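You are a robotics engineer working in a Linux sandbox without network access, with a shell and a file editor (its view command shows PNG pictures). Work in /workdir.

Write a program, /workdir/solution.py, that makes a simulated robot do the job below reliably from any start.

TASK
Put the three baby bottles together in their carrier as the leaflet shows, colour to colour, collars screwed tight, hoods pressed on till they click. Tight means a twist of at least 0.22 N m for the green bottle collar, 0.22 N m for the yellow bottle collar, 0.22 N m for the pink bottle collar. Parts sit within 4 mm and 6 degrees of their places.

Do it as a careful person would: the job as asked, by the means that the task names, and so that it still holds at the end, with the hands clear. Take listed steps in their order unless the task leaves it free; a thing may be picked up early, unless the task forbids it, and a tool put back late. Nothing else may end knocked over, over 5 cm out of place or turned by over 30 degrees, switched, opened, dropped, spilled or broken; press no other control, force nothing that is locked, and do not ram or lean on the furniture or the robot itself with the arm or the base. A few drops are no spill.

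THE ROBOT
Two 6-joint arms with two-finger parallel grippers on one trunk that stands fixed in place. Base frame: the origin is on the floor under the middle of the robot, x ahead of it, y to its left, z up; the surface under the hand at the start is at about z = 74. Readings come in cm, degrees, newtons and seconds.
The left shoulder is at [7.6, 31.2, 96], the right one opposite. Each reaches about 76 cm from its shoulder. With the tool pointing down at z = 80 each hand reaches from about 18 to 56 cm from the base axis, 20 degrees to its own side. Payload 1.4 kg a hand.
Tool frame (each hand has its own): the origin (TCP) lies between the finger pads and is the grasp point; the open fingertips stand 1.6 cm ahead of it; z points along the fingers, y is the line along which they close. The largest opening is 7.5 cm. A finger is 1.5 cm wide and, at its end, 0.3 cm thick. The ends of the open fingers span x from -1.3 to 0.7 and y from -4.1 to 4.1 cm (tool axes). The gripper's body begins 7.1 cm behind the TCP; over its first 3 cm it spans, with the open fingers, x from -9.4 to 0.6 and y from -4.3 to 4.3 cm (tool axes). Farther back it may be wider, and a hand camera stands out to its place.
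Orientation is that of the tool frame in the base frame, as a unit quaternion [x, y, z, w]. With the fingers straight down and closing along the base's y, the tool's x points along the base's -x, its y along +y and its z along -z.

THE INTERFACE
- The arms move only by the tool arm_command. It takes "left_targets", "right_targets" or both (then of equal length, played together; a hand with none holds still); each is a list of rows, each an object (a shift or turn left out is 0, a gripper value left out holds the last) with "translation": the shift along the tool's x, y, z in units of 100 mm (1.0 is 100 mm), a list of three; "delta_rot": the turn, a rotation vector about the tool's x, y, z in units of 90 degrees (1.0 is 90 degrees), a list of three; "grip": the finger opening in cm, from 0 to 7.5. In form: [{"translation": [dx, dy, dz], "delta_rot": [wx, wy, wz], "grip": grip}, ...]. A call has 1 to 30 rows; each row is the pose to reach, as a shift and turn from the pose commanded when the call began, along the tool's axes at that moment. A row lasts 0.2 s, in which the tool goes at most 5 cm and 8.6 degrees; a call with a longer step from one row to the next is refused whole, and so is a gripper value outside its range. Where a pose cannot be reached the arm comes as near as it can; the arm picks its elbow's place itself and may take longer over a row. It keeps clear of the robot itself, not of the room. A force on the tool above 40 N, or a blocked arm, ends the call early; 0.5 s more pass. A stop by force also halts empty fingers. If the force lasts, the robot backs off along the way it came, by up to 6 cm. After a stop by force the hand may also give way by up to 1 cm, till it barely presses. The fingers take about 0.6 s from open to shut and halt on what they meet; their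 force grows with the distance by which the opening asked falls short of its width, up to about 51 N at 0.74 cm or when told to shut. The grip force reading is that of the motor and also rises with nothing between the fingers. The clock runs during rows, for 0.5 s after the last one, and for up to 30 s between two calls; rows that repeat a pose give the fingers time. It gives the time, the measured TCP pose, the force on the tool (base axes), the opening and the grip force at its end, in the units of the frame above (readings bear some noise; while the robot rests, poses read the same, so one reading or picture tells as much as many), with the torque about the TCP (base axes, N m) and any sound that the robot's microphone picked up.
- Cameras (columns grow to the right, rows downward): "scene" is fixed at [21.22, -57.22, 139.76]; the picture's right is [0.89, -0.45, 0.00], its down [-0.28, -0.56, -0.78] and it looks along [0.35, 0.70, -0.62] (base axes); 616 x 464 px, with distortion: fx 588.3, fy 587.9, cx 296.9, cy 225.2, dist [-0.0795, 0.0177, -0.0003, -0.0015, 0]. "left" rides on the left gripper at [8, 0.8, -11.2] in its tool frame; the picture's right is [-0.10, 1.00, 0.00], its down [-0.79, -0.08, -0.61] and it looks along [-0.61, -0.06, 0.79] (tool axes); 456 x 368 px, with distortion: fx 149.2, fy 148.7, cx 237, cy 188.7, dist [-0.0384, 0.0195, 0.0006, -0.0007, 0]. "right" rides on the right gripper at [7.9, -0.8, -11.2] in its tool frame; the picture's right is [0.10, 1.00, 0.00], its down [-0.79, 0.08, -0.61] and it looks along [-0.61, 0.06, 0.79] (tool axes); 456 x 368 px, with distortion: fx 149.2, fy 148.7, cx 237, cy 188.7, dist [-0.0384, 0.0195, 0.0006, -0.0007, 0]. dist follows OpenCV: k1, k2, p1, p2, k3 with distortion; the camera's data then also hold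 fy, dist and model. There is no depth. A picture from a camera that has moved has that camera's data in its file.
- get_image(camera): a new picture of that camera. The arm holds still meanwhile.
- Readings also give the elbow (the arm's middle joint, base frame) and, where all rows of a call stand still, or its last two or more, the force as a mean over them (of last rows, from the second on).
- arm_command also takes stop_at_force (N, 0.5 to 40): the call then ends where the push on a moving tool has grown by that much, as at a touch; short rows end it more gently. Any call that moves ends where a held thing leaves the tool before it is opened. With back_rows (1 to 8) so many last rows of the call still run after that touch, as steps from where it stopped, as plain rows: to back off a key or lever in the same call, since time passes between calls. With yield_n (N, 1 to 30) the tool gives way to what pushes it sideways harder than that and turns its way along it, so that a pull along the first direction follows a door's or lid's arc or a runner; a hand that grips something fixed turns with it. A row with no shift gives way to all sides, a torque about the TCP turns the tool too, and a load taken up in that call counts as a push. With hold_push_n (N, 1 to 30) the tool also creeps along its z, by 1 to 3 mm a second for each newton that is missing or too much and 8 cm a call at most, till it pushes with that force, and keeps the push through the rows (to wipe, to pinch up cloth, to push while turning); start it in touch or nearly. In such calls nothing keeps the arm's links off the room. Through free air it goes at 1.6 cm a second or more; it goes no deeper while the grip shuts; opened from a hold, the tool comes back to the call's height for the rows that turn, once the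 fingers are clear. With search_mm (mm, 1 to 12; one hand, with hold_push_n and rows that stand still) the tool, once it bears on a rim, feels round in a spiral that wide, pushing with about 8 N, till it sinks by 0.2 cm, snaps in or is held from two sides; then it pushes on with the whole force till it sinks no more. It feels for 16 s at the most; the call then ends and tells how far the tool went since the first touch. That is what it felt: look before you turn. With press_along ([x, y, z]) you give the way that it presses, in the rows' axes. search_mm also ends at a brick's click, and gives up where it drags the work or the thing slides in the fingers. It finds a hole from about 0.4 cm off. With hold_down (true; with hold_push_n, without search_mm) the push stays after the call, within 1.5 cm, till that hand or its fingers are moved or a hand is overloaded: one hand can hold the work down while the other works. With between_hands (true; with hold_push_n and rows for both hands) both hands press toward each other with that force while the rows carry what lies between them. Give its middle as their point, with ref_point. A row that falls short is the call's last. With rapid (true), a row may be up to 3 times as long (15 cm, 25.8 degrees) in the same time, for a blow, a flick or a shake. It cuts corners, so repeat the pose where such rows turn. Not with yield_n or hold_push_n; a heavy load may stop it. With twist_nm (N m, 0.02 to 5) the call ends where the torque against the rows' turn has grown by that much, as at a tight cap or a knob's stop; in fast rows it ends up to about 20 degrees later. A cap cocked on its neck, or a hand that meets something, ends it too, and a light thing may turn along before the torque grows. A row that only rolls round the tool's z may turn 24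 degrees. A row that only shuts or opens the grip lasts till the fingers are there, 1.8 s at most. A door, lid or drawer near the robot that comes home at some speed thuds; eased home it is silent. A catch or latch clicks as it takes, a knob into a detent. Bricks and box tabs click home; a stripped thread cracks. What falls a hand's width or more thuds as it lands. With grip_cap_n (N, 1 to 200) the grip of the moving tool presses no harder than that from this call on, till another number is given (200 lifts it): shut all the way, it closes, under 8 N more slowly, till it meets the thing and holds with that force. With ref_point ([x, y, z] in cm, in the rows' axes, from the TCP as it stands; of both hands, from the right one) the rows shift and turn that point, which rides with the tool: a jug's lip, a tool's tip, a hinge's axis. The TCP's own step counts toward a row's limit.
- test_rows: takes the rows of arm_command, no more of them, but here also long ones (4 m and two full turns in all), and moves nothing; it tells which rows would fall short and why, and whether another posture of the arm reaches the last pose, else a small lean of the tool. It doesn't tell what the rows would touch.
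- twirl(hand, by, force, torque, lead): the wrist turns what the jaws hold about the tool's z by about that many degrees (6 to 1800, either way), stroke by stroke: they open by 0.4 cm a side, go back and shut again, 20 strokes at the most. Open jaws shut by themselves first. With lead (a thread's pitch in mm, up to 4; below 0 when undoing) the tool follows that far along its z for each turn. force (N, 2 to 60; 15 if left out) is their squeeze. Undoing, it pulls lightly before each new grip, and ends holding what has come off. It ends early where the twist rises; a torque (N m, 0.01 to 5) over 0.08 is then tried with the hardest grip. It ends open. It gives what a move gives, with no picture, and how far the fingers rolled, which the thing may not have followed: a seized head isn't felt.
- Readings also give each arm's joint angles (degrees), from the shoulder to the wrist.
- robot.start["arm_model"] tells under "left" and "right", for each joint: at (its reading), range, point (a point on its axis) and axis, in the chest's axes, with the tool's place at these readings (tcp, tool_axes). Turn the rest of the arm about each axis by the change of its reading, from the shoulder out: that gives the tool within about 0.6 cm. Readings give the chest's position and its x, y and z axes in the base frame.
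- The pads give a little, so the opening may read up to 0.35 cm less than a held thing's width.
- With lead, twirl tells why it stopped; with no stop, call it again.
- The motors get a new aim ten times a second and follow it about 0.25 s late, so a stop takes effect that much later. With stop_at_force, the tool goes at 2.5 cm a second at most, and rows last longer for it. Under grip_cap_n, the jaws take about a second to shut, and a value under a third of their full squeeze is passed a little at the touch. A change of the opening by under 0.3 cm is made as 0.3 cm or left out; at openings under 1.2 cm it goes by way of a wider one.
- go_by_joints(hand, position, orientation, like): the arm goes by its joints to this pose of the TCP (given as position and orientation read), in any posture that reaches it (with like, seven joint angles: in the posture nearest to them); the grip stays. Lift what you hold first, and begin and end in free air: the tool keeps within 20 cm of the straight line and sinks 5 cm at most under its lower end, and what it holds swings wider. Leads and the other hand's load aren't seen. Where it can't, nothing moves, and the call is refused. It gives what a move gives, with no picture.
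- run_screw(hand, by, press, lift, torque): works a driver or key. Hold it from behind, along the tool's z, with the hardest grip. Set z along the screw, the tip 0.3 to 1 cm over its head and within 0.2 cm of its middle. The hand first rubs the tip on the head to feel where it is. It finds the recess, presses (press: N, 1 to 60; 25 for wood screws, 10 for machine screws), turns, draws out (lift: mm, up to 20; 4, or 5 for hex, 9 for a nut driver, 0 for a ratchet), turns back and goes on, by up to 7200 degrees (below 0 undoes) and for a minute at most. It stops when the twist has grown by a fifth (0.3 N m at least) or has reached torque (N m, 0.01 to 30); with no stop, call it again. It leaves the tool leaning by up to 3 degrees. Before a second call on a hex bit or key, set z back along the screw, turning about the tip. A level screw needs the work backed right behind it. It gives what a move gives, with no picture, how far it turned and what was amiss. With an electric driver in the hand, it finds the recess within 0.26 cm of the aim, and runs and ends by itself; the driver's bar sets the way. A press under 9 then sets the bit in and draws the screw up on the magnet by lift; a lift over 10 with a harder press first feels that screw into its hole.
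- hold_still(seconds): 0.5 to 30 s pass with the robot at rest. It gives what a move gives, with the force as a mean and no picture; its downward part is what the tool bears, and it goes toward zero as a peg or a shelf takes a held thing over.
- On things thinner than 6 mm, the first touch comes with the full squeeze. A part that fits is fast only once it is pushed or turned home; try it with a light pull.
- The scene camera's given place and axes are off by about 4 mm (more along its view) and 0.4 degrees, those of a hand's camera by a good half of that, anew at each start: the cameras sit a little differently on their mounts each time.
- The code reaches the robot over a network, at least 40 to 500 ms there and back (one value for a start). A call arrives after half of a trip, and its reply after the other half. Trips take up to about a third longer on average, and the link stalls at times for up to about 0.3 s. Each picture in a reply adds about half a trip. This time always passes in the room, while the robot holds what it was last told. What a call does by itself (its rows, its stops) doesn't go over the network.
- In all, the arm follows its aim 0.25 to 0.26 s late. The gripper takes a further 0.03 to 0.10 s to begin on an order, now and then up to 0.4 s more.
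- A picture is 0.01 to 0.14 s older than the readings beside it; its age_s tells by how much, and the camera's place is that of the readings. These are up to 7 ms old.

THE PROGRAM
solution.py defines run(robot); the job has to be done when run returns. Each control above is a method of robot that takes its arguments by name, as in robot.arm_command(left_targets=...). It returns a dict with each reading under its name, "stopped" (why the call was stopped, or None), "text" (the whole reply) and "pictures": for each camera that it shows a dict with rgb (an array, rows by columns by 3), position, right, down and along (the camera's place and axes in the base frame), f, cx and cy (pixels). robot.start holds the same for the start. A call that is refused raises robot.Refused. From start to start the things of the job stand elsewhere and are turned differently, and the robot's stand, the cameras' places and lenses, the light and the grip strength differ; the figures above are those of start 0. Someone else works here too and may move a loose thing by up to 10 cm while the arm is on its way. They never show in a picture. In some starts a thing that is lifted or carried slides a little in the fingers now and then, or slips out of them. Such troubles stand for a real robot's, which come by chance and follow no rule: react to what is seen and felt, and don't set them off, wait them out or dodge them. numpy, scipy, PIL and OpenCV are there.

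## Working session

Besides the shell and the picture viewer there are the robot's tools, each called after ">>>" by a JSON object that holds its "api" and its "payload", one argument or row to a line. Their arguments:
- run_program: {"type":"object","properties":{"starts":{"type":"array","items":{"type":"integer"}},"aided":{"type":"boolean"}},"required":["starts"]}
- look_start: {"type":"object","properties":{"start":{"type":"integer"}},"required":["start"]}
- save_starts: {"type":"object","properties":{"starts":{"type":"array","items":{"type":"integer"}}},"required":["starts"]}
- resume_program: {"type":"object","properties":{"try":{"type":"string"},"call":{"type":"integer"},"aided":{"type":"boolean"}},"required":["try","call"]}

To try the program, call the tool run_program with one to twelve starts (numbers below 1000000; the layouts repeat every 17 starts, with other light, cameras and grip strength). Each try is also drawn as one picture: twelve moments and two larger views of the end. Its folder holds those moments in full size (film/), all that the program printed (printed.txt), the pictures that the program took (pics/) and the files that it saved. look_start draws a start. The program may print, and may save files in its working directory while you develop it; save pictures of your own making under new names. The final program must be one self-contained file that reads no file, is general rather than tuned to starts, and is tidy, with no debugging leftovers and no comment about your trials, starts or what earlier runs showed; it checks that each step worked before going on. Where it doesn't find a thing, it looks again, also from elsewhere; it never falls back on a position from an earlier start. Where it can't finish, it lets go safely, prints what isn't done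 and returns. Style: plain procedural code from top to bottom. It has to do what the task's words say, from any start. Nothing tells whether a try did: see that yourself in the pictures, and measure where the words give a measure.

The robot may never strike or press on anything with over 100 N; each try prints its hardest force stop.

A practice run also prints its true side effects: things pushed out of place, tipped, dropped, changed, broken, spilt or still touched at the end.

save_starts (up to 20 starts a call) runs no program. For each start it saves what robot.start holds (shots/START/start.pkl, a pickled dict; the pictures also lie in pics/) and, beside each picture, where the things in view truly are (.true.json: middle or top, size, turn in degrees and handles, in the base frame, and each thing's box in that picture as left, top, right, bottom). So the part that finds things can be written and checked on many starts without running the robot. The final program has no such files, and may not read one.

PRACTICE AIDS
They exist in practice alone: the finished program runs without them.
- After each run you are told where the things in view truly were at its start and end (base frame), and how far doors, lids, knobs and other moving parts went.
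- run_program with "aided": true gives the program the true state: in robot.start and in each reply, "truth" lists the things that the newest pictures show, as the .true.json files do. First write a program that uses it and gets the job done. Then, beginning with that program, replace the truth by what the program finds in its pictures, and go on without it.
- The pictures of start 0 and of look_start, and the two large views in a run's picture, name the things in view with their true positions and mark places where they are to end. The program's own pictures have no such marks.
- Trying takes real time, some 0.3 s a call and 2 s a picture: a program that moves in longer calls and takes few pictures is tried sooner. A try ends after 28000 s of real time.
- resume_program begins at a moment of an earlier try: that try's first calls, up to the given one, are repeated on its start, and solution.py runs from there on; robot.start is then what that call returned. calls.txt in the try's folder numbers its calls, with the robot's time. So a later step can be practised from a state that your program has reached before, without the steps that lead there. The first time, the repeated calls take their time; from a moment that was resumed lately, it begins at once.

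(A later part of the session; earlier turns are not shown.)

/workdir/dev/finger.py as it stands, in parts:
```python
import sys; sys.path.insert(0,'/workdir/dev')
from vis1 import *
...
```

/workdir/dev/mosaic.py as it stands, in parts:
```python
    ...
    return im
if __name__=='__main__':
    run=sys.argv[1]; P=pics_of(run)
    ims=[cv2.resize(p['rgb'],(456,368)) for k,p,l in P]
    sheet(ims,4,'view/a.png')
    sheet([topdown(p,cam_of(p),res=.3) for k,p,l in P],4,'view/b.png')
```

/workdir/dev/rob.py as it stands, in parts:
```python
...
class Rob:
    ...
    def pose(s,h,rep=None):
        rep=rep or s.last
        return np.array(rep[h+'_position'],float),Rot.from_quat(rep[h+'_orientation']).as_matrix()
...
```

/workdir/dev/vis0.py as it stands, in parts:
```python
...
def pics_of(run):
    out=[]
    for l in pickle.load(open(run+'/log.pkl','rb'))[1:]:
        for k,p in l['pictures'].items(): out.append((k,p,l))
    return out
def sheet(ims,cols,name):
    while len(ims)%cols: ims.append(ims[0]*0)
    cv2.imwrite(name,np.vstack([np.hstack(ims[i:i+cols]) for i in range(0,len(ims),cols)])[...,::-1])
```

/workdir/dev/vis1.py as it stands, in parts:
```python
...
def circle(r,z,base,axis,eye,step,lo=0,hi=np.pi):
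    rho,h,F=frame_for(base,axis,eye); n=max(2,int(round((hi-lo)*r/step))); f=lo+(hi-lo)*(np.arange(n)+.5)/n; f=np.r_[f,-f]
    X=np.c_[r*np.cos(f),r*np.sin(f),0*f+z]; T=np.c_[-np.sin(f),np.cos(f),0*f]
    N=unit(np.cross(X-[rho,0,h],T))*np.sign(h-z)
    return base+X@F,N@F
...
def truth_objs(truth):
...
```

```bash
mkdir -p /workdir/src; cd /workdir; df -h . | tail -1; ls runs/029_start7/pics | head -5; cat > src/a_head.py <<'E'
"""Put three baby bottles together in their carrier.

Every picture corrects one joint estimate of the parts' poses and of the arms' and cameras'
errors. Each part is then fetched, lined up over its seat by sight, set down and checked.
Lengths are in cm, forces in N, torques in N m and angles in degrees.
"""
from types import SimpleNamespace as Record

import cv2
import numpy as np
from scipy import ndimage
from scipy.spatial import ConvexHull
from scipy.spatial.transform import Rotation

# ---------------------------------------------------------------- the parts

TABLE = 74.0
COLOURS = ('green', 'yellow', 'pink')
STEPS = ('bottle', 'vent', 'teat', 'collar', 'hood')

# The coloured body of each part as (radius, height) corners, from foot to top.
PROFILE = {kind: np.array(corners, float) for kind, corners in {
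    'ring': [(0, 2.8), (3.22, 2.8), (3.26, 3.8), (0, 3.8)],
    'bottle': [(0, 0), (2.3, 0), (2.68, .4), (2.68, 8), (0, 8)],
    'vent': [(0, 0), (.4, 0), (.5, 5.4), (1.21, 6.5), (1.3, 7.7), (1.72, 8.6), (1.74, 9), (0, 9)],
    'teat': [(0, 0), (1.72, 0), (1.74, .5), (1.2, .6), (1.15, 1.6), (.62, 2.7), (.58, 3.85),
             (.38, 4.15), (0, 4.15)],
    'collar': [(0, 0), (2.34, 0), (2.33, 1.85), (2.08, 1.95), (2.05, 2.35), (1.8, 2.6), (0, 2.6)],
    'hood': [(0, 0), (2.27, 0), (2.26, 1.95), (2.11, 3.3), (1.65, 4), (0, 4)],
}.items()}
# The whole body, where it is more than the coloured one.
SOLID = {**PROFILE, 'bottle': np.array([(0, 0), (2.7, 0), (2.7, 8), (1.8, 9.5), (1.8, 11.2), (0, 11.2)])}
RING_BORE, COLLAR_BORE = 2.85, 1.2
POCKET_FLOOR, STAND_FLOOR = 0.7, 0.8

# ---------------------------------------------------------------- the robot

SIDE = {'left': 1.0, 'right': -1.0}
JOINT_RANGE = np.array([(-148, 173), (-88, 118), (28, 175), (-88, 88), (2, 178), (-118, 118)], float)
UPPER_ARM, FOREARM, ELBOW_BEND, WRIST_LINK = 26.4, 25.222, 13.76, 7.4
WRIST_TO_TCP = np.array([4.4, 0, 16.63])
STIFFNESS = np.array([7, 7, 7, .33, .33, .19])          # N m per degree
FRICTION_BAND = np.array([.07, .25, .2, .35, .4, .4])   # a joint sticks this far from its aim
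PAD = np.array([-.2, 0, .8])                            # where the pads take hold, in the tool frame
OPEN = 7.5
UP, EYE = np.array([0, 0, 1.]), np.eye(3)


# ---------------------------------------------------------------- geometry

def unit(v):
    return v / np.maximum(np.linalg.norm(v, axis=-1, keepdims=True), 1e-9)


def ramp(x, low, high):
    return np.clip((x - low) / (high - low), 0, 1)


def angle_between(a, b):
    return np.degrees(np.arccos(np.clip(a @ b, -1, 1)))


def turn(vector):
    """The rotation about a vector whose length is the angle."""
    return cv2.Rodrigues(np.radians(np.asarray(vector, float)))[0]


def frame_about(axis, across=EYE[1]):
    """Axes with z along `axis` and y as near to `across` as can be."""
    y = unit(across - (across @ axis) * axis + 1e-6 * np.roll(across, 1))
    return np.column_stack([np.cross(y, axis), y, axis])


def turns(points, axes):
    """Twists (columns, about the origin) of one degree about each axis through its point."""
    return np.radians(np.vstack([np.cross(points, axes).T, np.transpose(axes)]))


def motions(point, frame):
    """Twists of the shifts along a frame's axes and of the turns about them."""
    return np.hstack([np.vstack([frame, 0 * frame]), turns(point, frame.T)])


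def displaced(point, frame, twist):
    return point + twist[:3] + np.cross(twist[3:], point), turn(np.degrees(twist[3:])) @ frame


def forward(hand, q):
    """The tool's position and axes at joint angles q, and each joint's place and axis."""
    side = SIDE[hand]
    swing = turn([0, 0, -side * q[0]])
    hinge = swing[:, 1]
    pitch = np.radians([q[1], q[1] + q[2] - ELBOW_BEND, q[1] + q[2] + q[3]])
    links = np.outer(np.sin(pitch), swing[:, 0]) + np.outer(np.cos(pitch), UP)
    root = np.array([6, 30 * side, 96.])
    shoulder = root + 2 * swing[:, 0]
    elbow, knuckle, wrist = shoulder + np.cumsum(links * [[UPPER_ARM], [FOREARM], [WRIST_LINK]], 0)
    pitched = swing @ turn([0, q[1] + q[2] + q[3], 0])
    frame = pitched @ turn([side * (90 - q[4]), 0, 0]) @ turn([0, 0, -side * q[5]])
    places = np.array([root, shoulder, elbow, knuckle, wrist, wrist])
    axes = np.array([-side * UP, hinge, hinge, hinge, -side * pitched[:, 0], -side * frame[:, 2]])
    return wrist + frame @ WRIST_TO_TCP, frame, places, axes


def inverse(hand, position, frame):
    """Joint angles for a tool pose; the elbow comes out straight where it is too far."""
    side = SIDE[hand]
    wrist = position - frame @ WRIST_TO_TCP - [6, 30 * side, 96]
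    swing = np.degrees(np.arctan2(wrist[1], wrist[0]))
    rest = turn([0, 0, -swing]) @ frame
    pitch = np.arctan2(rest[0, 2], rest[2, 2]) % (2 * np.pi)
    bank = np.degrees(np.arcsin(np.clip(-rest[1, 2], -1, 1)))
    rest = turn([-bank, 0, 0]) @ turn([0, -np.degrees(pitch), 0]) @ rest
    roll = np.degrees(np.arctan2(rest[1, 0], rest[0, 0]))
    out = np.hypot(wrist[0], wrist[1]) - 2 - WRIST_LINK * np.sin(pitch)
    up = wrist[2] - WRIST_LINK * np.cos(pitch)
    bend = np.arccos(np.clip((out ** 2 + up ** 2 - UPPER_ARM ** 2 - FOREARM ** 2) / (2 * UPPER_ARM * FOREARM), -1, 1))
    lift = np.degrees(np.arctan2(out, up) - np.arctan2(FOREARM * np.sin(bend), UPPER_ARM + FOREARM * np.cos(bend)))
    elbow = np.degrees(bend) + ELBOW_BEND
    return np.array([-side * swing, lift, elbow, np.degrees(pitch) - lift - elbow, 90 - side * bank, -side * roll])


def tool_frame(yaw, lean):
    """The tool pointing down, its fingertips leaning by `lean` toward the direction `yaw`."""
    return turn([0, 0, yaw]) @ turn([0, 180 - lean, 0])


def hand_blocks(opening):
    """The hand as blocks between two rectangles (x0, x1, y0, y1, z) in the tool frame."""
    blocks = []
    for side in (-1, 1):
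        cuts = [(back, .5, side * opening / 2, side * (opening / 2 + thick), z)
                for back, thick, z in ((-.8, .3, 1.6), (-3.5, 1.3, -2), (-9.5, 2.4, -5.5), (-9.5, 2.4, -7))]
        blocks += zip(cuts, cuts[1:])
    for box, low, high in (((-9.5, .6, -4.3, 4.3), -7, -12), ((-11.9, -1.7, -3.5, 3.5), -12, -25),
                           ((6.6, 10.4, -2.6, 2.6), -9.6, -13.4)):
        blocks.append(((*box, low), (*box, high)))
    return np.array(blocks, float)


def block_points(block, spacing):
    """Points over the surface of a block."""
    sizes = abs(block[:, 1] - block[:, 0]).max(), abs(block[:, 3] - block[:, 2]).max(), np.ptp(block, axis=0).max()
    grid = np.stack(np.meshgrid(*[np.linspace(0, 1, 2 + int(size / spacing)) for size in sizes]), -1).reshape(-1, 3)
    u, v, t = grid[(grid % 1 == 0).any(1)].T
    x0, x1, y0, y1, z = (block[0] + np.outer(t, block[1] - block[0])).T
    return np.column_stack([x0 + u * (x1 - x0), y0 + v * (y1 - y0), z])


E
cat > src/b_est.py <<'E'
# ---------------------------------------------------------------- the estimate

# Spreads of an arm's errors: joint offsets, sag, tool offset, root offset and a wandering rest.
WANDER = np.array([.15, .15, .15, .35, .35, .35])
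ARM_SPREAD = np.r_[.4, 1.2, 1.2, 1.5, 1.2, 1.5, .7, 1.2, .5, 2, [.25] * 3, .6, .6, 1.2, [.2] * 3, [.2] * 3, WANDER]
# Spreads of a camera's place, its axes and the shift of edges in its pictures (pixels).
HAND_CAMERA_SPREAD = np.r_[[.16] * 3, [.25] * 3, .25]
SCENE_CAMERA_SPREAD = np.r_[.4, .4, .7, [.4] * 3, .25]
# A part's unknowns are its shift (3), its tilt (2) and how far the fingers flatten it.
STANDING = np.array([3, 3, .03, .1, .1, 0])


def add_unknowns(job, spread):
    """Extend the estimate; returns the indices of the new unknowns."""
    first = len(job.mean)
    job.mean = np.r_[job.mean, np.zeros(len(spread))]
    job.cov = np.pad(job.cov, (0, len(spread)))
    slots = np.arange(first, len(job.mean))
    loosen(job, slots, spread)
    return slots


def loosen(job, slots, spread):
    job.cov[slots, slots] += np.square(spread)


def reset(job, slots, spread):
    job.mean[slots] = job.cov[slots] = job.cov[:, slots] = 0
    loosen(job, slots, spread)


def pin(job, rows, misses, spread):
    """Take in that rows @ (a change of the estimate) should come to `misses`."""
    gain = job.cov @ rows.T @ np.linalg.inv(rows @ job.cov @ rows.T + np.diag(np.square(spread)))
    job.mean += gain @ misses
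    job.cov -= gain @ rows @ job.cov


def read(job, reply):
    """Take in the readings; the wandering part of an arm's error fades as the arm moves."""
    for hand, arm in job.arms.items():
        q = inverse(hand, np.array(reply[hand + '_position']), Rotation.from_quat(reply[hand + '_orientation']).as_matrix())
        arm.moved, arm.q = q - arm.q, q
        arm.opening = reply[hand + '_opening']
        arm.force, arm.torque = np.array(reply[hand + '_wrist_force']), np.array(reply[hand + '_torque'])
        keep, slots = np.exp(-np.abs(arm.moved).max() / 40), arm.slots[-6:]
        job.mean[slots] *= keep
        job.cov[slots] *= keep
        job.cov[:, slots] *= keep
        loosen(job, slots, WANDER * np.sqrt(1 - keep ** 2))


def arm_errors(hand, q):
    """The tool's pose as read at q, and the twist that each of the arm's errors adds."""
    position, frame, places, axes = forward(hand, q)
    joints = turns(places, axes)
    weight = np.cross(position - frame @ [3.5, 0, 11] - places, -UP)
    weight[1:3] += 1.2 * np.cross(places[3] - places[1:3], -UP)
    weight[1] += 1.2 * np.cross(places[2] - places[1], -UP)
    sag = joints[:, 1:5] * (weight * axes).sum(1)[1:5] / [50, 50, 5, 5]
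    return position, frame, np.hstack([joints, sag, motions(position, frame), motions(places[0], EYE), motions(position, EYE)])


def tool_pose(job, hand, q=None):
    """Where the tool truly is at joint readings q (the present ones if left out)."""
    arm = job.arms[hand]
    position, frame, errors = arm_errors(hand, arm.q if q is None else q)
    return displaced(position, frame, errors @ job.mean[arm.slots])


def tool_twists(job, hand):
    """How the tool moves with each unknown; nothing moves for no hand."""
    twists = np.zeros((6, len(job.mean)))
    if hand:
        twists[:, job.arms[hand].slots] = arm_errors(hand, job.arms[hand].q)[2]
    return twists


def joints_for(job, hand, position, frame):
    """The joint readings at which the tool truly has this pose."""
    q = inverse(hand, position, frame)
    for _ in range(2):
        read_position, read_frame, errors = arm_errors(hand, q)
        true_position, true_frame = displaced(read_position, read_frame, errors @ job.mean[job.arms[hand].slots])
        q = inverse(hand, position - true_position + read_position, read_frame @ true_frame.T @ frame)
    return q


def carrier_pose(job, hand):
    """The frame that a part's pose is kept in: the tool's if a hand holds it, else the base's."""
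    return tool_pose(job, hand) if hand else (np.zeros(3), EYE)


def own_pose(job, part):
    """A part's foot and axes in the frame that it is kept in."""
    change = job.mean[part.slots]
    return part.origin + part.frame @ change[:3], turn(part.frame[:, :2] @ change[3:5]) @ part.frame


def part_pose(job, part):
    """A part's foot and axes in the base frame."""
    position, frame = carrier_pose(job, part.hand)
    foot, axes = own_pose(job, part)
    return position + frame @ foot, frame @ axes


def part_twists(job, part):
    twists = tool_twists(job, part.hand)
    twists[:, part.slots[:5]] = motions(*part_pose(job, part))[:, :5]
    return twists


def hand_over(job, part, hand):
    """From now on keep the part's pose in this hand's frame, or with no hand in the base frame."""
    foot, axes = part_pose(job, part)
    position, frame = carrier_pose(job, hand)
    axes = frame_about(axes[:, 2], frame[:, 1])
    change = np.eye(len(job.mean))
    change[part.slots[:5]] = np.linalg.solve(motions(foot, axes), part_twists(job, part) - tool_twists(job, hand))[:5]
    change[part.slots[5]] = 0
    job.cov = change @ job.cov @ change.T
    job.mean[part.slots] = 0
    part.hand, part.origin, part.frame = hand, frame.T @ (foot - position), frame.T @ axes


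def put_at(job, part, foot, axis, spread):
    """Start a part's estimate afresh."""
    part.hand, part.origin, part.frame, part.known = None, foot, frame_about(axis), True
    reset(job, part.slots, spread)


def camera_pose(job, picture):
    """Where the camera of a picture just taken truly is, and how it moves with each unknown."""
    eye, axes = picture.given
    twists = tool_twists(job, picture.hand)
    if picture.hand:
        read_position, read_frame = forward(picture.hand, job.arms[picture.hand].q)[:2]
        position, frame = tool_pose(job, picture.hand)
        eye, axes = position + frame @ read_frame.T @ (eye - read_position), frame @ read_frame.T @ axes
    mount = motions(eye, axes)
    twists[:, picture.slots[:6]] = mount
    return (*displaced(eye, axes, mount @ job.mean[picture.slots[:6]]), twists)


E
cat > src/c_vis.py <<'E'
# ---------------------------------------------------------------- pictures

def colour_maps(image):
    """How much each pixel looks like each colour, judged against the table's wood."""
    smooth = cv2.GaussianBlur(image, (0, 0), .6)
    logs = np.log(smooth + 8)
    red, blue = logs[..., 0] - logs[..., 1], logs[..., 2] - logs[..., 1]
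    wood = (red > .1) & (red < .55) & (blue < -.22) & (blue > -.7) & (smooth[..., 1] > 60)
    if wood.sum() < 100:
        wood[:] = True
    red, blue = red - np.median(red[wood]), blue - np.median(blue[wood])
    light = smooth.max(-1) / max(np.median(smooth[wood][:, 1]), 1)
    lit = ramp(light, .2, .35)
    maps = {
        'green': ramp(-red, .28, .5) * ramp(blue + .35 * red, -.05, -.2) * lit,
        'pink': ramp(blue + .5 * red, .28, .45) * ramp(red, -.14, 0) * ramp(blue, .12, .3) * lit,
        'yellow': ramp(-blue - .6 * red, .15, .42) * ramp(red, -.42, -.3) * ramp(light, .3, .5),
        'blue': ramp(-red, .35, .55) * ramp(blue + .2 * red, .25, .42) * lit,
        'white': ramp(blue - red, .15, .34) * ramp(np.hypot(red + .16, blue - .29), .36, .24) * ramp(light, .62, .85),
        'dark': ramp(light, .72, .58) * ramp(np.hypot(red + .18, blue - .33), .3, .2),
        'wood': ramp(np.hypot(red - .03, blue + .03), .2, .14) * ramp(light, .55, .7),
    }
    return {name: values.astype(np.float32) for name, values in maps.items()}


def project(picture, points):
    """Pixels of points; those far off the camera's axis land outside the picture."""
    local = (points - picture.eye) @ picture.axes
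    depth = np.maximum(local[..., 2], .05 * np.abs(local).sum(-1) + 1e-6)
    x, y = local[..., 0] / depth, local[..., 1] / depth
    k1, k2, p1, p2, k3 = picture.distortion
    r2 = x * x + y * y
    gain = 1 + np.minimum(r2, 4) * (k1 + np.minimum(r2, 4) * (k2 + np.minimum(r2, 4) * k3))
    return picture.centre + picture.focal * np.stack([x * gain + 2 * p1 * x * y + p2 * (r2 + 2 * x * x),
                                                      y * gain + 2 * p2 * x * y + p1 * (r2 + 2 * y * y)], -1)


def sample(image, pixels):
    """Interpolated values at a row or a grid of pixels; zero outside the picture."""
    grid = np.ascontiguousarray(pixels, np.float32).reshape(len(pixels), -1, 2)
    return cv2.remap(image, grid, None, cv2.INTER_LINEAR).reshape(pixels.shape[:-1] + image.shape[2:])


def robot_bodies(job, camera):
    """Corner points of the robot's convex bodies, but for the camera that is looking."""
    bodies = [block_points(np.array([(-8, 18, -42, 42, 84), (-8, 18, -42, 42, 87)], float), 99)]
    for hand, arm in job.arms.items():
        position, frame = tool_pose(job, hand)
        blocks = hand_blocks(arm.opening)
        bodies += [position + block_points(block, 99) @ frame.T for block in (blocks[:-1] if hand == camera else blocks)]
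        places = forward(hand, arm.q)[2]
        for start, end in zip(places[1:4], places[2:5]):
            bodies.append(np.vstack([place + 4.5 * np.vstack([EYE, -EYE]) for place in (start, end)]))
    return bodies


def free_depth(job, picture):
    """For each pixel, how far one sees before the robot or something dark is in the way."""
    height, width = picture.image.shape[:2]
    pixels = np.stack(np.meshgrid(np.arange(1, width, 3.), np.arange(1, height, 3.)), -1)
    flat = cv2.undistortPoints(((pixels - picture.centre) / picture.focal).reshape(-1, 1, 2), EYE, picture.distortion)
    rays = unit(np.c_[flat[:, 0], np.ones(len(flat))] @ picture.axes.T).astype(np.float32)
    depth = np.full(len(rays), 999, np.float32)
    for corners in robot_bodies(job, picture.hand):
        planes = np.unique(ConvexHull(corners - picture.eye).equations.round(4), axis=0).astype(np.float32)
        slope = planes[:, :3] @ rays.T + 1e-9
        crossing = -planes[:, 3:] / slope
        enter, leave = np.where(slope < 0, crossing, 0).max(0), np.where(slope > 0, crossing, 999).min(0)
        depth = np.where((enter > 0) & (enter < leave), np.minimum(depth, enter), depth)
    depth = cv2.resize(depth.reshape(pixels.shape[:2]), None, fx=3, fy=3, interpolation=cv2.INTER_NEAREST)
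    depth = cv2.copyMakeBorder(depth, 0, 3, 0, 3, cv2.BORDER_REPLICATE)[:height, :width]
    depth[cv2.morphologyEx(picture.maps['dark'], cv2.MORPH_OPEN, np.ones((5, 5))) > .5] = 0
    return cv2.erode(depth, np.ones((5, 5)), borderValue=0, iterations=1)


def take_picture(job, camera):
    shot = job.robot.get_image(camera=camera)['pictures'][camera]
    left, _, right = np.linalg.svd(np.array([shot['right'], shot['down'], shot['along']], float).T)
    image = shot['rgb'].astype(np.float32)
    picture = Record(hand=camera if camera in SIDE else None, slots=job.cameras[camera], image=image,
                     maps=colour_maps(image), given=(np.array(shot['position'], float), left @ right),
                     focal=np.array([shot['f'], shot['fy']]), centre=np.array([shot['cx'], shot['cy']]),
                     distortion=np.array(shot['dist'], float))
    picture.eye, picture.axes, _ = camera_pose(job, picture)
    picture.depth = free_depth(job, picture)
    return picture


def in_view(picture, points):
    return sample(picture.depth, project(picture, points)) > np.linalg.norm(points - picture.eye, axis=-1)


# ---------------------------------------------------------------- outlines

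def ray_hits(profile, foot, axis, eye, points):
    """How far each ray from the eye through a point runs till it meets a round body."""
    rays, start = unit(points - eye), eye - foot
    rise = rays @ axis + 1e-9
    across, off = rays - np.outer(rise, axis), start - (start @ axis) * axis
    a, b, c = (across ** 2).sum(1) + 1e-9, across @ off, off @ off
    root = np.sqrt(np.maximum(b * b - a * (c - profile[:, 0].max() ** 2), 0))
    ends = (profile[[0, -1], 1, None] - start @ axis) / rise
    near, far = np.maximum((-b - root) / a, ends.min(0)).clip(0), np.minimum((root - b) / a, ends.max(0))
    hit, distance = far > near, np.full(len(points), np.inf)
    t = near[hit, None] + (far - near)[hit, None] * np.linspace(.01, .99, 24)
    radius = np.interp(start @ axis + rise[hit, None] * t, profile[1:-1, 1], profile[1:-1, 0])
    distance[hit] = np.where(c + 2 * b[hit, None] * t + a[hit, None] * t * t < radius ** 2, t, np.inf).min(1)
    return distance


def arc(radius, height, start, end, sense, spacing):
    """Outline rows (radius, height, bearing, tangent) along part of a circle."""
    count = int(round((end - start) * radius / spacing))
    return [(radius, height, start + (end - start) * (i + .5) / count, 0, 0, sense) for i in range(count)]


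def outline(kind, foot, axis, eye, spacing):
    """Points on the edges of a part's colour as seen from the eye, and normals out of the colour."""
    profile = PROFILE[kind]
    axes = frame_about(axis, np.cross(axis, unit(eye - foot)))
    out, _, above = view = (eye - foot) @ axes
    step = np.diff(profile, axis=0)
    facing = (profile[:-1, 0] * step[:, 1] + step[:, 0] * (above - profile[:-1, 1])) / (np.maximum(step[:, 1], 1e-6) * (out + 1e-6))
    limb = np.arccos(np.clip(facing, -1, 1))
    first, last = {'vent': (2, len(step)), 'bottle': (0, len(step) - 1)}.get(kind, (0, len(step)))
    rows = []
    for i in range(first, last):
        count = max(1, int(round(np.hypot(*step[i]) / spacing))) * (abs(facing[i]) < 1)
        rows += [(*(profile[i] + step[i] * (k + .5) / count), limb[i], *unit(step[i]), 0) for k in range(count)]
        if i + 1 < last:
            rows += arc(*profile[i + 1], limb[i], limb[i + 1], 1, spacing)
    outer, top = len(rows), profile[-1, 1]
    if kind == 'bottle' and out > 3.5:
        rows += arc(profile[-2, 0], top, 0, .85 * limb[-2], -1, spacing)
    if kind == 'collar' and above > top + .25 * out:
        rows += arc(COLLAR_BORE, top, 0, 1.5, -1, spacing)
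    if kind == 'ring':
        rows += arc(RING_BORE, top, 0, 1.3, -1, spacing) + arc(RING_BORE, profile[0, 1], 1.9, np.pi, -1, spacing) * int(above > .5 * out)
    radius, height, bearing, outward, upward, around = np.reshape(rows, (-1, 6)).T
    cos, sin = np.cos(bearing), np.sin(bearing)
    points = np.c_[radius * cos, radius * sin, height]
    normals = unit(np.cross(points - view, np.c_[outward * cos - around * sin, outward * sin + around * cos, upward]))
    keep = np.isinf(ray_hits(profile, 0 * UP, UP, view, points + .08 * normals)) | (np.arange(len(rows)) >= outer)
    points, normals = (np.vstack([half[keep], half[keep] * [1, -1, 1]]) @ axes.T for half in (points, normals))
    return foot + points, normals


def point_spacing(picture, place):
    return max(.2, 2 * np.linalg.norm(place - picture.eye) / picture.focal[0])


def unhidden(picture, pieces, points, colour, own=None):
    """Which points neither lie behind another piece nor blend with one of their colour."""
    clear, distance = np.ones(len(points), bool), np.linalg.norm(points - picture.eye, axis=1)
    middle = unit(points.mean(0) - picture.eye)
    for piece in pieces:
        offset = piece.foot + 4 * piece.axis - picture.eye
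        if piece is not own and np.linalg.norm(offset - (offset @ middle) * middle) < 12:
            hit = ray_hits(SOLID[piece.kind] * [1.06, 1], piece.foot, piece.axis, picture.eye, points)
            if piece.kind != 'ring' or (piece.colour == colour and piece.part is getattr(own, 'part', None)):
                clear &= np.isinf(hit) if piece.colour == colour else hit > distance
    return clear


def pieces_of(job, parts):
    """The single pieces of these parts, of which a partly built bottle has several."""
    pieces = []
    for part in parts:
        foot, axes = part_pose(job, part)
        pieces += [Record(part=part, kind=kind, colour=colour, foot=foot + lift * axes[:, 2], axis=axes[:, 2], across=axes[:, 1])
                   for kind, colour, lift in part.pieces]
    return pieces


def find_edges(picture, colour, points, normals, reach):
    """Pixels from each point to the colour's edge along its normal, how clear that edge is, and its way."""
    pixels = project(picture, points)
    way = (project(picture, points + .02 * normals) - pixels) / .02
    scale = np.linalg.norm(way, axis=1)
    way /= scale[:, None]
    steps = np.arange(-reach - 2, reach + 2.01, .5)
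    total = np.cumsum(sample(picture.maps[colour], pixels[:, None] + steps[:, None] * way[:, None]), 1)
    total = np.pad(total, ((0, 0), (1, 0)))
    drop, steps = (total[:, 4:-5] - total[:, :-9] - total[:, 9:] + total[:, 5:-4]) / 4, steps[4:-4]
    best = np.argmax(drop * (1 - .4 * (steps / reach) ** 2), 1)
    offset = steps[best]
    for _ in range(2):
        shades = sample(picture.image, pixels[:, None] + (offset[:, None] + np.arange(-2.25, 2.3, .5))[..., None] * way[:, None])
        inside, outside = shades[:, :2].mean(1), shades[:, -2:].mean(1)
        grey = unit(inside + outside)
        contrast = inside - outside - .7 * grey * ((inside - outside) * grey).sum(1, keepdims=True)
        share = ((shades[:, 2:-2] - outside[:, None]) * contrast[:, None]).sum(2) / np.maximum(((inside - outside) * contrast).sum(1), 1)[:, None]
        offset = offset + np.clip((share.clip(-.15, 1.15).sum(1) - 3) / 2, -1, 1)
    clarity = ramp(drop[np.arange(len(best)), best], .25, .55) * ramp(np.linalg.norm(contrast, axis=1), 4, 14)
    return offset, clarity, way, scale


def measure_piece(job, picture, pieces, piece, twists, reach):
    """Edge offsets of one piece and how they depend on the unknowns, or None if it is out of view."""
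    if not in_view(picture, piece.foot + np.outer(PROFILE[piece.kind][:, 1], piece.axis) + 2 * np.vstack([EYE, -EYE])[:, None]).any():
        return None
    points, normals = outline(piece.kind, piece.foot, piece.axis, picture.eye, point_spacing(picture, piece.foot))
    sideways = (points - piece.foot) @ piece.across
    points = points - np.outer(sideways * job.mean[piece.part.slots[5]], piece.across)
    shown = in_view(picture, points) & unhidden(picture, pieces, points, piece.colour, piece)
    if shown.sum() < 5:
        return None
    points, normals, sideways = points[shown], normals[shown], sideways[shown]
    offset, clarity, way, scale = find_edges(picture, piece.colour, points, normals, reach)
    rows = scale[:, None] * (np.c_[normals, np.cross(points, normals)] @ twists)
    rows[:, piece.part.slots[5]] = -scale * sideways * (normals @ piece.across)
    rows[:, picture.slots[6]] = 1
    return Record(piece=piece, points=points, rows=rows, offset=offset - job.mean[picture.slots[6]], clarity=clarity,
                  bias=np.c_[way, np.ones(len(way))], shown=shown.mean())


def pixel_doubt(job, picture, part, twists):
    """By about how many pixels the part may lie off its expected place in the picture."""
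    foot, axes = part_pose(job, part)
    middle = foot + 3 * axes[:, 2]
    rows = (twists[:3] + np.cross(twists[3:].T, middle).T) * picture.focal[0] / np.linalg.norm(middle - picture.eye)
    return np.sqrt(np.trace(rows @ job.cov @ rows.T))


def track(job, picture, widest=14):
    """Correct the estimate by a picture, from coarse to fine; tells each part how it was seen."""
    parts = [part for part in job.parts if part.known]
    start, information, sightings = job.mean.copy(), 0 * job.cov, []
    identity = np.eye(len(start))
    for reach in [level for level in (14, 9, 6, 4, 3, 2) if level <= widest]:
        picture.eye, picture.axes, camera_twists = camera_pose(job, picture)
        twists = {id(part): part_twists(job, part) - camera_twists for part in parts}
        needs = {id(part): max(3, 2.5 * pixel_doubt(job, picture, part, twists[id(part)])) for part in parts}
        if reach > 1.6 * max(needs.values(), default=0):
            continue
        pieces = pieces_of(job, parts)
        sightings = [measure_piece(job, picture, pieces, piece, twists[id(piece.part)], min(reach, np.ceil(needs[id(piece.part)])))
                     for piece in pieces if piece.kind != 'ring' or len(piece.part.pieces) == 1]
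        sightings, change = [s for s in sightings if s], 0 * start
        for round_ in range(4):
            information, pull = 0 * job.cov, 0 * start
            for s in sightings:
                misfit = (s.offset - s.rows @ change) / max(.6, reach / (2 + round_))
                weight = s.clarity / (1 + misfit ** 2) / (.25 * max(1, len(misfit) / 30))
                used = np.flatnonzero(s.rows.any(0))
                rows = np.c_[s.rows[:, used], s.offset]
                shared = s.bias.T @ (rows * weight[:, None])
                block = rows.T @ (rows * weight[:, None]) - shared.T @ np.linalg.solve(s.bias.T @ (s.bias * weight[:, None]) + EYE / .17 ** 2, shared)
                information[np.ix_(used, used)] += block[:-1, :-1]
                pull[used] += block[:-1, -1]
            change = np.linalg.solve(identity + job.cov @ information, job.cov @ pull + start - job.mean)
        job.mean += change
    cov = np.linalg.solve(identity + job.cov @ information, job.cov)
    job.cov = (cov + cov.T) / 2
    picture.eye, picture.axes, _ = camera_pose(job, picture)
    for part in parts:
        mine = [s for s in sightings if s.piece.part is part]
        part.shown = max([s.shown for s in mine], default=0)
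        part.fit = np.concatenate([s.clarity * (abs(s.offset - s.rows @ change) < 1) for s in mine] or [[0]]).mean()
    return sightings


# ---------------------------------------------------------------- finding parts

GRID_STEP, CELL = .4, 10
GRID = np.stack(np.meshgrid(np.arange(14, 78, GRID_STEP), np.arange(-56, 68, GRID_STEP), indexing='ij'), -1)


def template_scores(picture, pieces, kind, colour, height, axis, wanted):
    """How well a piece would match the picture at each wanted grid spot, and that view's weight."""
    feet = np.dstack([GRID, np.full(GRID.shape[:2], height)])
    middles = feet + axis * PROFILE[kind][1:-1, 1].mean()
    size = picture.focal[0] / np.linalg.norm(middles - picture.eye, axis=-1)
    weights = ramp(size, 1.2, 5) * in_view(picture, middles)
    near_colour = sample(cv2.dilate(picture.maps[colour], np.ones((9, 9) if kind != 'ring' else (31, 31))), project(picture, middles))
    wanted, scores = wanted & (near_colour > .5) & (weights > 0), np.zeros(GRID.shape[:2])
    for corner in np.unique(np.argwhere(wanted) // CELL, axis=0) * CELL:
        spots = tuple((corner + np.argwhere(wanted[corner[0]:corner[0] + CELL, corner[1]:corner[1] + CELL])).T)
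        centre = feet[spots].mean(0)
        spacing = 1.5 * point_spacing(picture, centre)
        points, normals = outline(kind, centre, axis, picture.eye, spacing)
        shown = unhidden(picture, pieces, points, colour)
        points = points + (feet[spots] - centre)[:, None]
        shown = shown & in_view(picture, points)
        inside, outside = (sample(picture.maps[colour], project(picture, points + sense * max(.3, .5 * spacing) * normals)) for sense in (-1, 1))
        scores[spots] = (inside * (1 - outside) * shown).sum(1) / np.maximum(shown.sum(1), .6 * len(normals))
        weights[spots] *= shown.mean(1) ** 2
    return scores, weights


def find(job, parts, pictures, threshold):
    """Search the table for these parts; the best match takes a spot first. Returns those found."""
    others = [part for part in job.parts if part.known and not any(part is p for p in parts)]
    pieces, free = pieces_of(job, others), np.ones(GRID.shape[:2], bool)
    for part in others:
        if not part.hand:
            free &= np.linalg.norm(GRID - part_pose(job, part)[0][:2], axis=-1) > 3
    maps = {}
    for part in parts:
        if (part.kind, part.colour) not in maps:
            views = [template_scores(picture, pieces, part.kind, part.colour, part.rest, UP, free) for picture in pictures]
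            maps[part.kind, part.colour] = sum(score * weight for score, weight in views) / np.maximum(sum(weight for _, weight in views), .4)
    waiting, found = list(parts), []
    while waiting:
        waiting.sort(key=lambda part: (maps[part.kind, part.colour] * free).max())
        part = waiting.pop()
        scores = maps[part.kind, part.colour] * free
        spot = GRID[np.unravel_index(scores.argmax(), scores.shape)]
        part.score = scores.max()
        if part.score > threshold:
            found.append((part, np.r_[spot, part.rest]))
            free &= np.linalg.norm(GRID - spot, axis=-1) > 3.5
    return found


E
cat > src/z_tmp.py <<'E'
def new_job(robot):
    job = Record(robot=robot, mean=np.zeros(0), cov=np.zeros((0, 0)), arms={}, cameras={}, parts=[])
    job.cameras['scene'] = add_unknowns(job, SCENE_CAMERA_SPREAD)
    for hand in SIDE:
        job.cameras[hand] = add_unknowns(job, HAND_CAMERA_SPREAD)
        job.arms[hand] = Record(slots=add_unknowns(job, ARM_SPREAD), q=np.zeros(6))
    for kind in ('ring',) + STEPS:
        for colour in {'vent': ['blue'] * 3, 'teat': ['white'] * 3}.get(kind, COLOURS):
            job.parts.append(Record(kind=kind, colour=colour, pieces=[(kind, colour, 0)], slots=add_unknowns(job, STANDING),
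                                    rest=TABLE + STAND_FLOOR * (kind == 'vent'), known=False, hand=None))
    read(job, robot.start)
    return job
E
cat src/a_head.py src/b_est.py src/c_vis.py src/z_tmp.py > dev/prog.py
cat > dev/t1.py <<'E'
import sys,time,pickle; sys.path.insert(0,'/workdir/dev')
from prog import *
import vis1,vis0
np.set_printoptions(precision=2,suppress=True,linewidth=200)
def overlay(pic,S,job,s=2):
    im=cv2.resize(pic.image.astype(np.uint8),None,fx=s,fy=s,interpolation=cv2.INTER_CUBIC)
    m=cv2.resize((pic.depth<900).astype(np.uint8),None,fx=s,fy=s,interpolation=0); im[m>0,2]|=64
    for x in S:
        for (u,v),c,o in zip((project(pic,x.points)+.5)*s-.5,x.clarity,x.offset):
            cv2.circle(im,(int(round(u)),int(round(v))),1,(255,255,255) if c>.5 and abs(o)<1 else (255,0,0),-1)
    return im
def err(part,foot,T):
    c=[o for o in T if o['kind']==part.kind and o['col']==part.colour]
    return min((foot-o['base'] for o in c),key=np.linalg.norm)
if __name__=='__main__':
  for st in sys.argv[1:]:
    L=pickle.load(open(f'runs/029_start{st}/log.pkl','rb'))
    TT={}
    for l in L:
        for t in l.get('truth') or []: TT[(t['name'],tuple(t['centre']))]=t
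    T=vis1.truth_objs(TT.values())
    rob=Record(start=L[0]); job=new_job(rob); ims=[]; pics=[]
    for cam,p,l in vis0.pics_of(f'runs/029_start{st}'):
        t0=time.time(); read(job,l['reading']); rob.get_image=lambda camera:l
        pic=take_picture(job,cam); t1=time.time(); m0,c0=job.mean.copy(),job.cov.copy(); S=track(job,pic); t2=time.time()
        unk=[p for p in job.parts if not p.known]
        F=find(job,unk,[pic],.55) if unk else []
        if F:
            for part,foot in F: put_at(job,part,foot,UP,STANDING)
            S=track(job,pic,4)
        print(st,cam,np.array([t1-t0,t2-t1,time.time()-t2]),[(p.kind[0]+p.colour[0],round(p.score,2),round(np.linalg.norm(err(p,f,T)),1)) for p,f in F],'miss',[(p.kind[0]+p.colour[0],round(p.score,2)) for p in unk if not p.known])
        print('    ',' '.join(f'{p.kind[0]}{p.colour[0]}:{p.shown:.1f}/{p.fit:.1f}' for p in job.parts if p.known and p.shown>.4 and p.fit<.6))
        ims.append(cv2.resize(overlay(pic,S,job),(660,530),interpolation=cv2.INTER_AREA)); pics.append(pic)
    print(np.array([err(p,part_pose(job,p)[0],T)[:2] for p in job.parts if p.known]).T)
    t0=time.time(); F=find(job,job.parts,pics,0); print(round(time.time()-t0,1),[(p.kind[0]+p.colour[0],round(float(p.score),2),round(float(np.linalg.norm(err(p,f,T))),1)) for p,f in F])
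    vis0.sheet(ims[:9],3,'view/a.png')
E
python dev/t1.py 7 2>&1 | sed 's/np.float64//g'
```

```text
/dev/vda        252G  2.1G   80G   3% /
000_left.json
000_left.png
000_right.json
000_right.png
000_scene.json
7 scene [0.21 0.   1.25] [('tw', (1.0), (0.9)), ('vb', (0.98), (0.9)), ('vb', (0.96), (1.1)), ('tw', (0.96), (1.0)), ('tw', (0.94), (1.2)), ('cy', (0.93), (0.7)), ('hp', (0.93), (0.9)), ('rp', (0.92), (0.7)), ('vb', (0.91), (1.3)), ('cp', (0.9), (0.9)), ('hy', (0.84), (0.9)), ('hg', (0.8), (24.0)), ('rg', (0.79), (1.1)), ('bp', (0.77), (0.9)), ('cg', (0.71), (25.9)), ('ry', (0.66), (0.7))] miss [('bg', (0.28)), ('by', (0.14))]
     
7 left [0.08 0.32 0.36] [('by', (0.82), (0.4)), ('bg', (0.73), (0.8))] miss []
     cg:1.0/0.6
7 left [0.05 0.24 0.  ] [] miss []
     ry:1.0/0.4 hg:1.0/0.6
7 left [0.05 0.16 0.  ] [] miss []
     cg:1.0/0.6
7 left [0.05 0.15 0.  ] [] miss []
     ry:0.7/0.3 cp:1.0/0.6
7 left [0.05 0.12 0.  ] [] miss []
     
7 right [0.04 0.15 0.  ] [] miss []
     cg:1.0/0.4
7 right [0.05 0.15 0.  ] [] miss []
     cg:1.0/0.4
7 right [0.04 0.19 0.  ] [] miss []
     cg:1.0/0.4
7 right [0.05 0.11 0.  ] [] miss []
     ry:1.0/0.2 cg:1.0/0.6
7 right [0.04 0.08 0.  ] [] miss []
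     cg:1.0/0.4
[[  0.66   0.75   0.74   0.62   0.62   0.74   0.75   0.75   0.68   0.87   0.86   0.65  25.52   0.6    0.63 -23.94   0.59   0.63]
 [  0.09  -0.    -0.07   0.32   0.5    0.12   0.17   0.23   0.14  -0.06  -0.24   0.07  -2.11  -0.04  -0.1    2.01  -0.08  -0.03]]
8.0 [('tw', 0.82, 0.8), ('by', 0.81, 0.8), ('hp', 0.81, 0.8), ('hy', 0.77, 0.9), ('tw', 0.75, 0.6), ('rp', 0.74, 0.7), ('cy', 0.74, 0.7), ('cg', 0.74, 0.6), ('bp', 0.73, 0.9), ('tw', 0.73, 0.9), ('cp', 0.71, 0.9), ('vb', 0.71, 0.9), ('vb', 0.7, 0.6), ('hg', 0.68, 0.9), ('vb', 0.67, 0.7), ('rg', 0.6, 0.7), ('bg', 0.57, 0.8), ('ry', 0.43, 0.6)]
```

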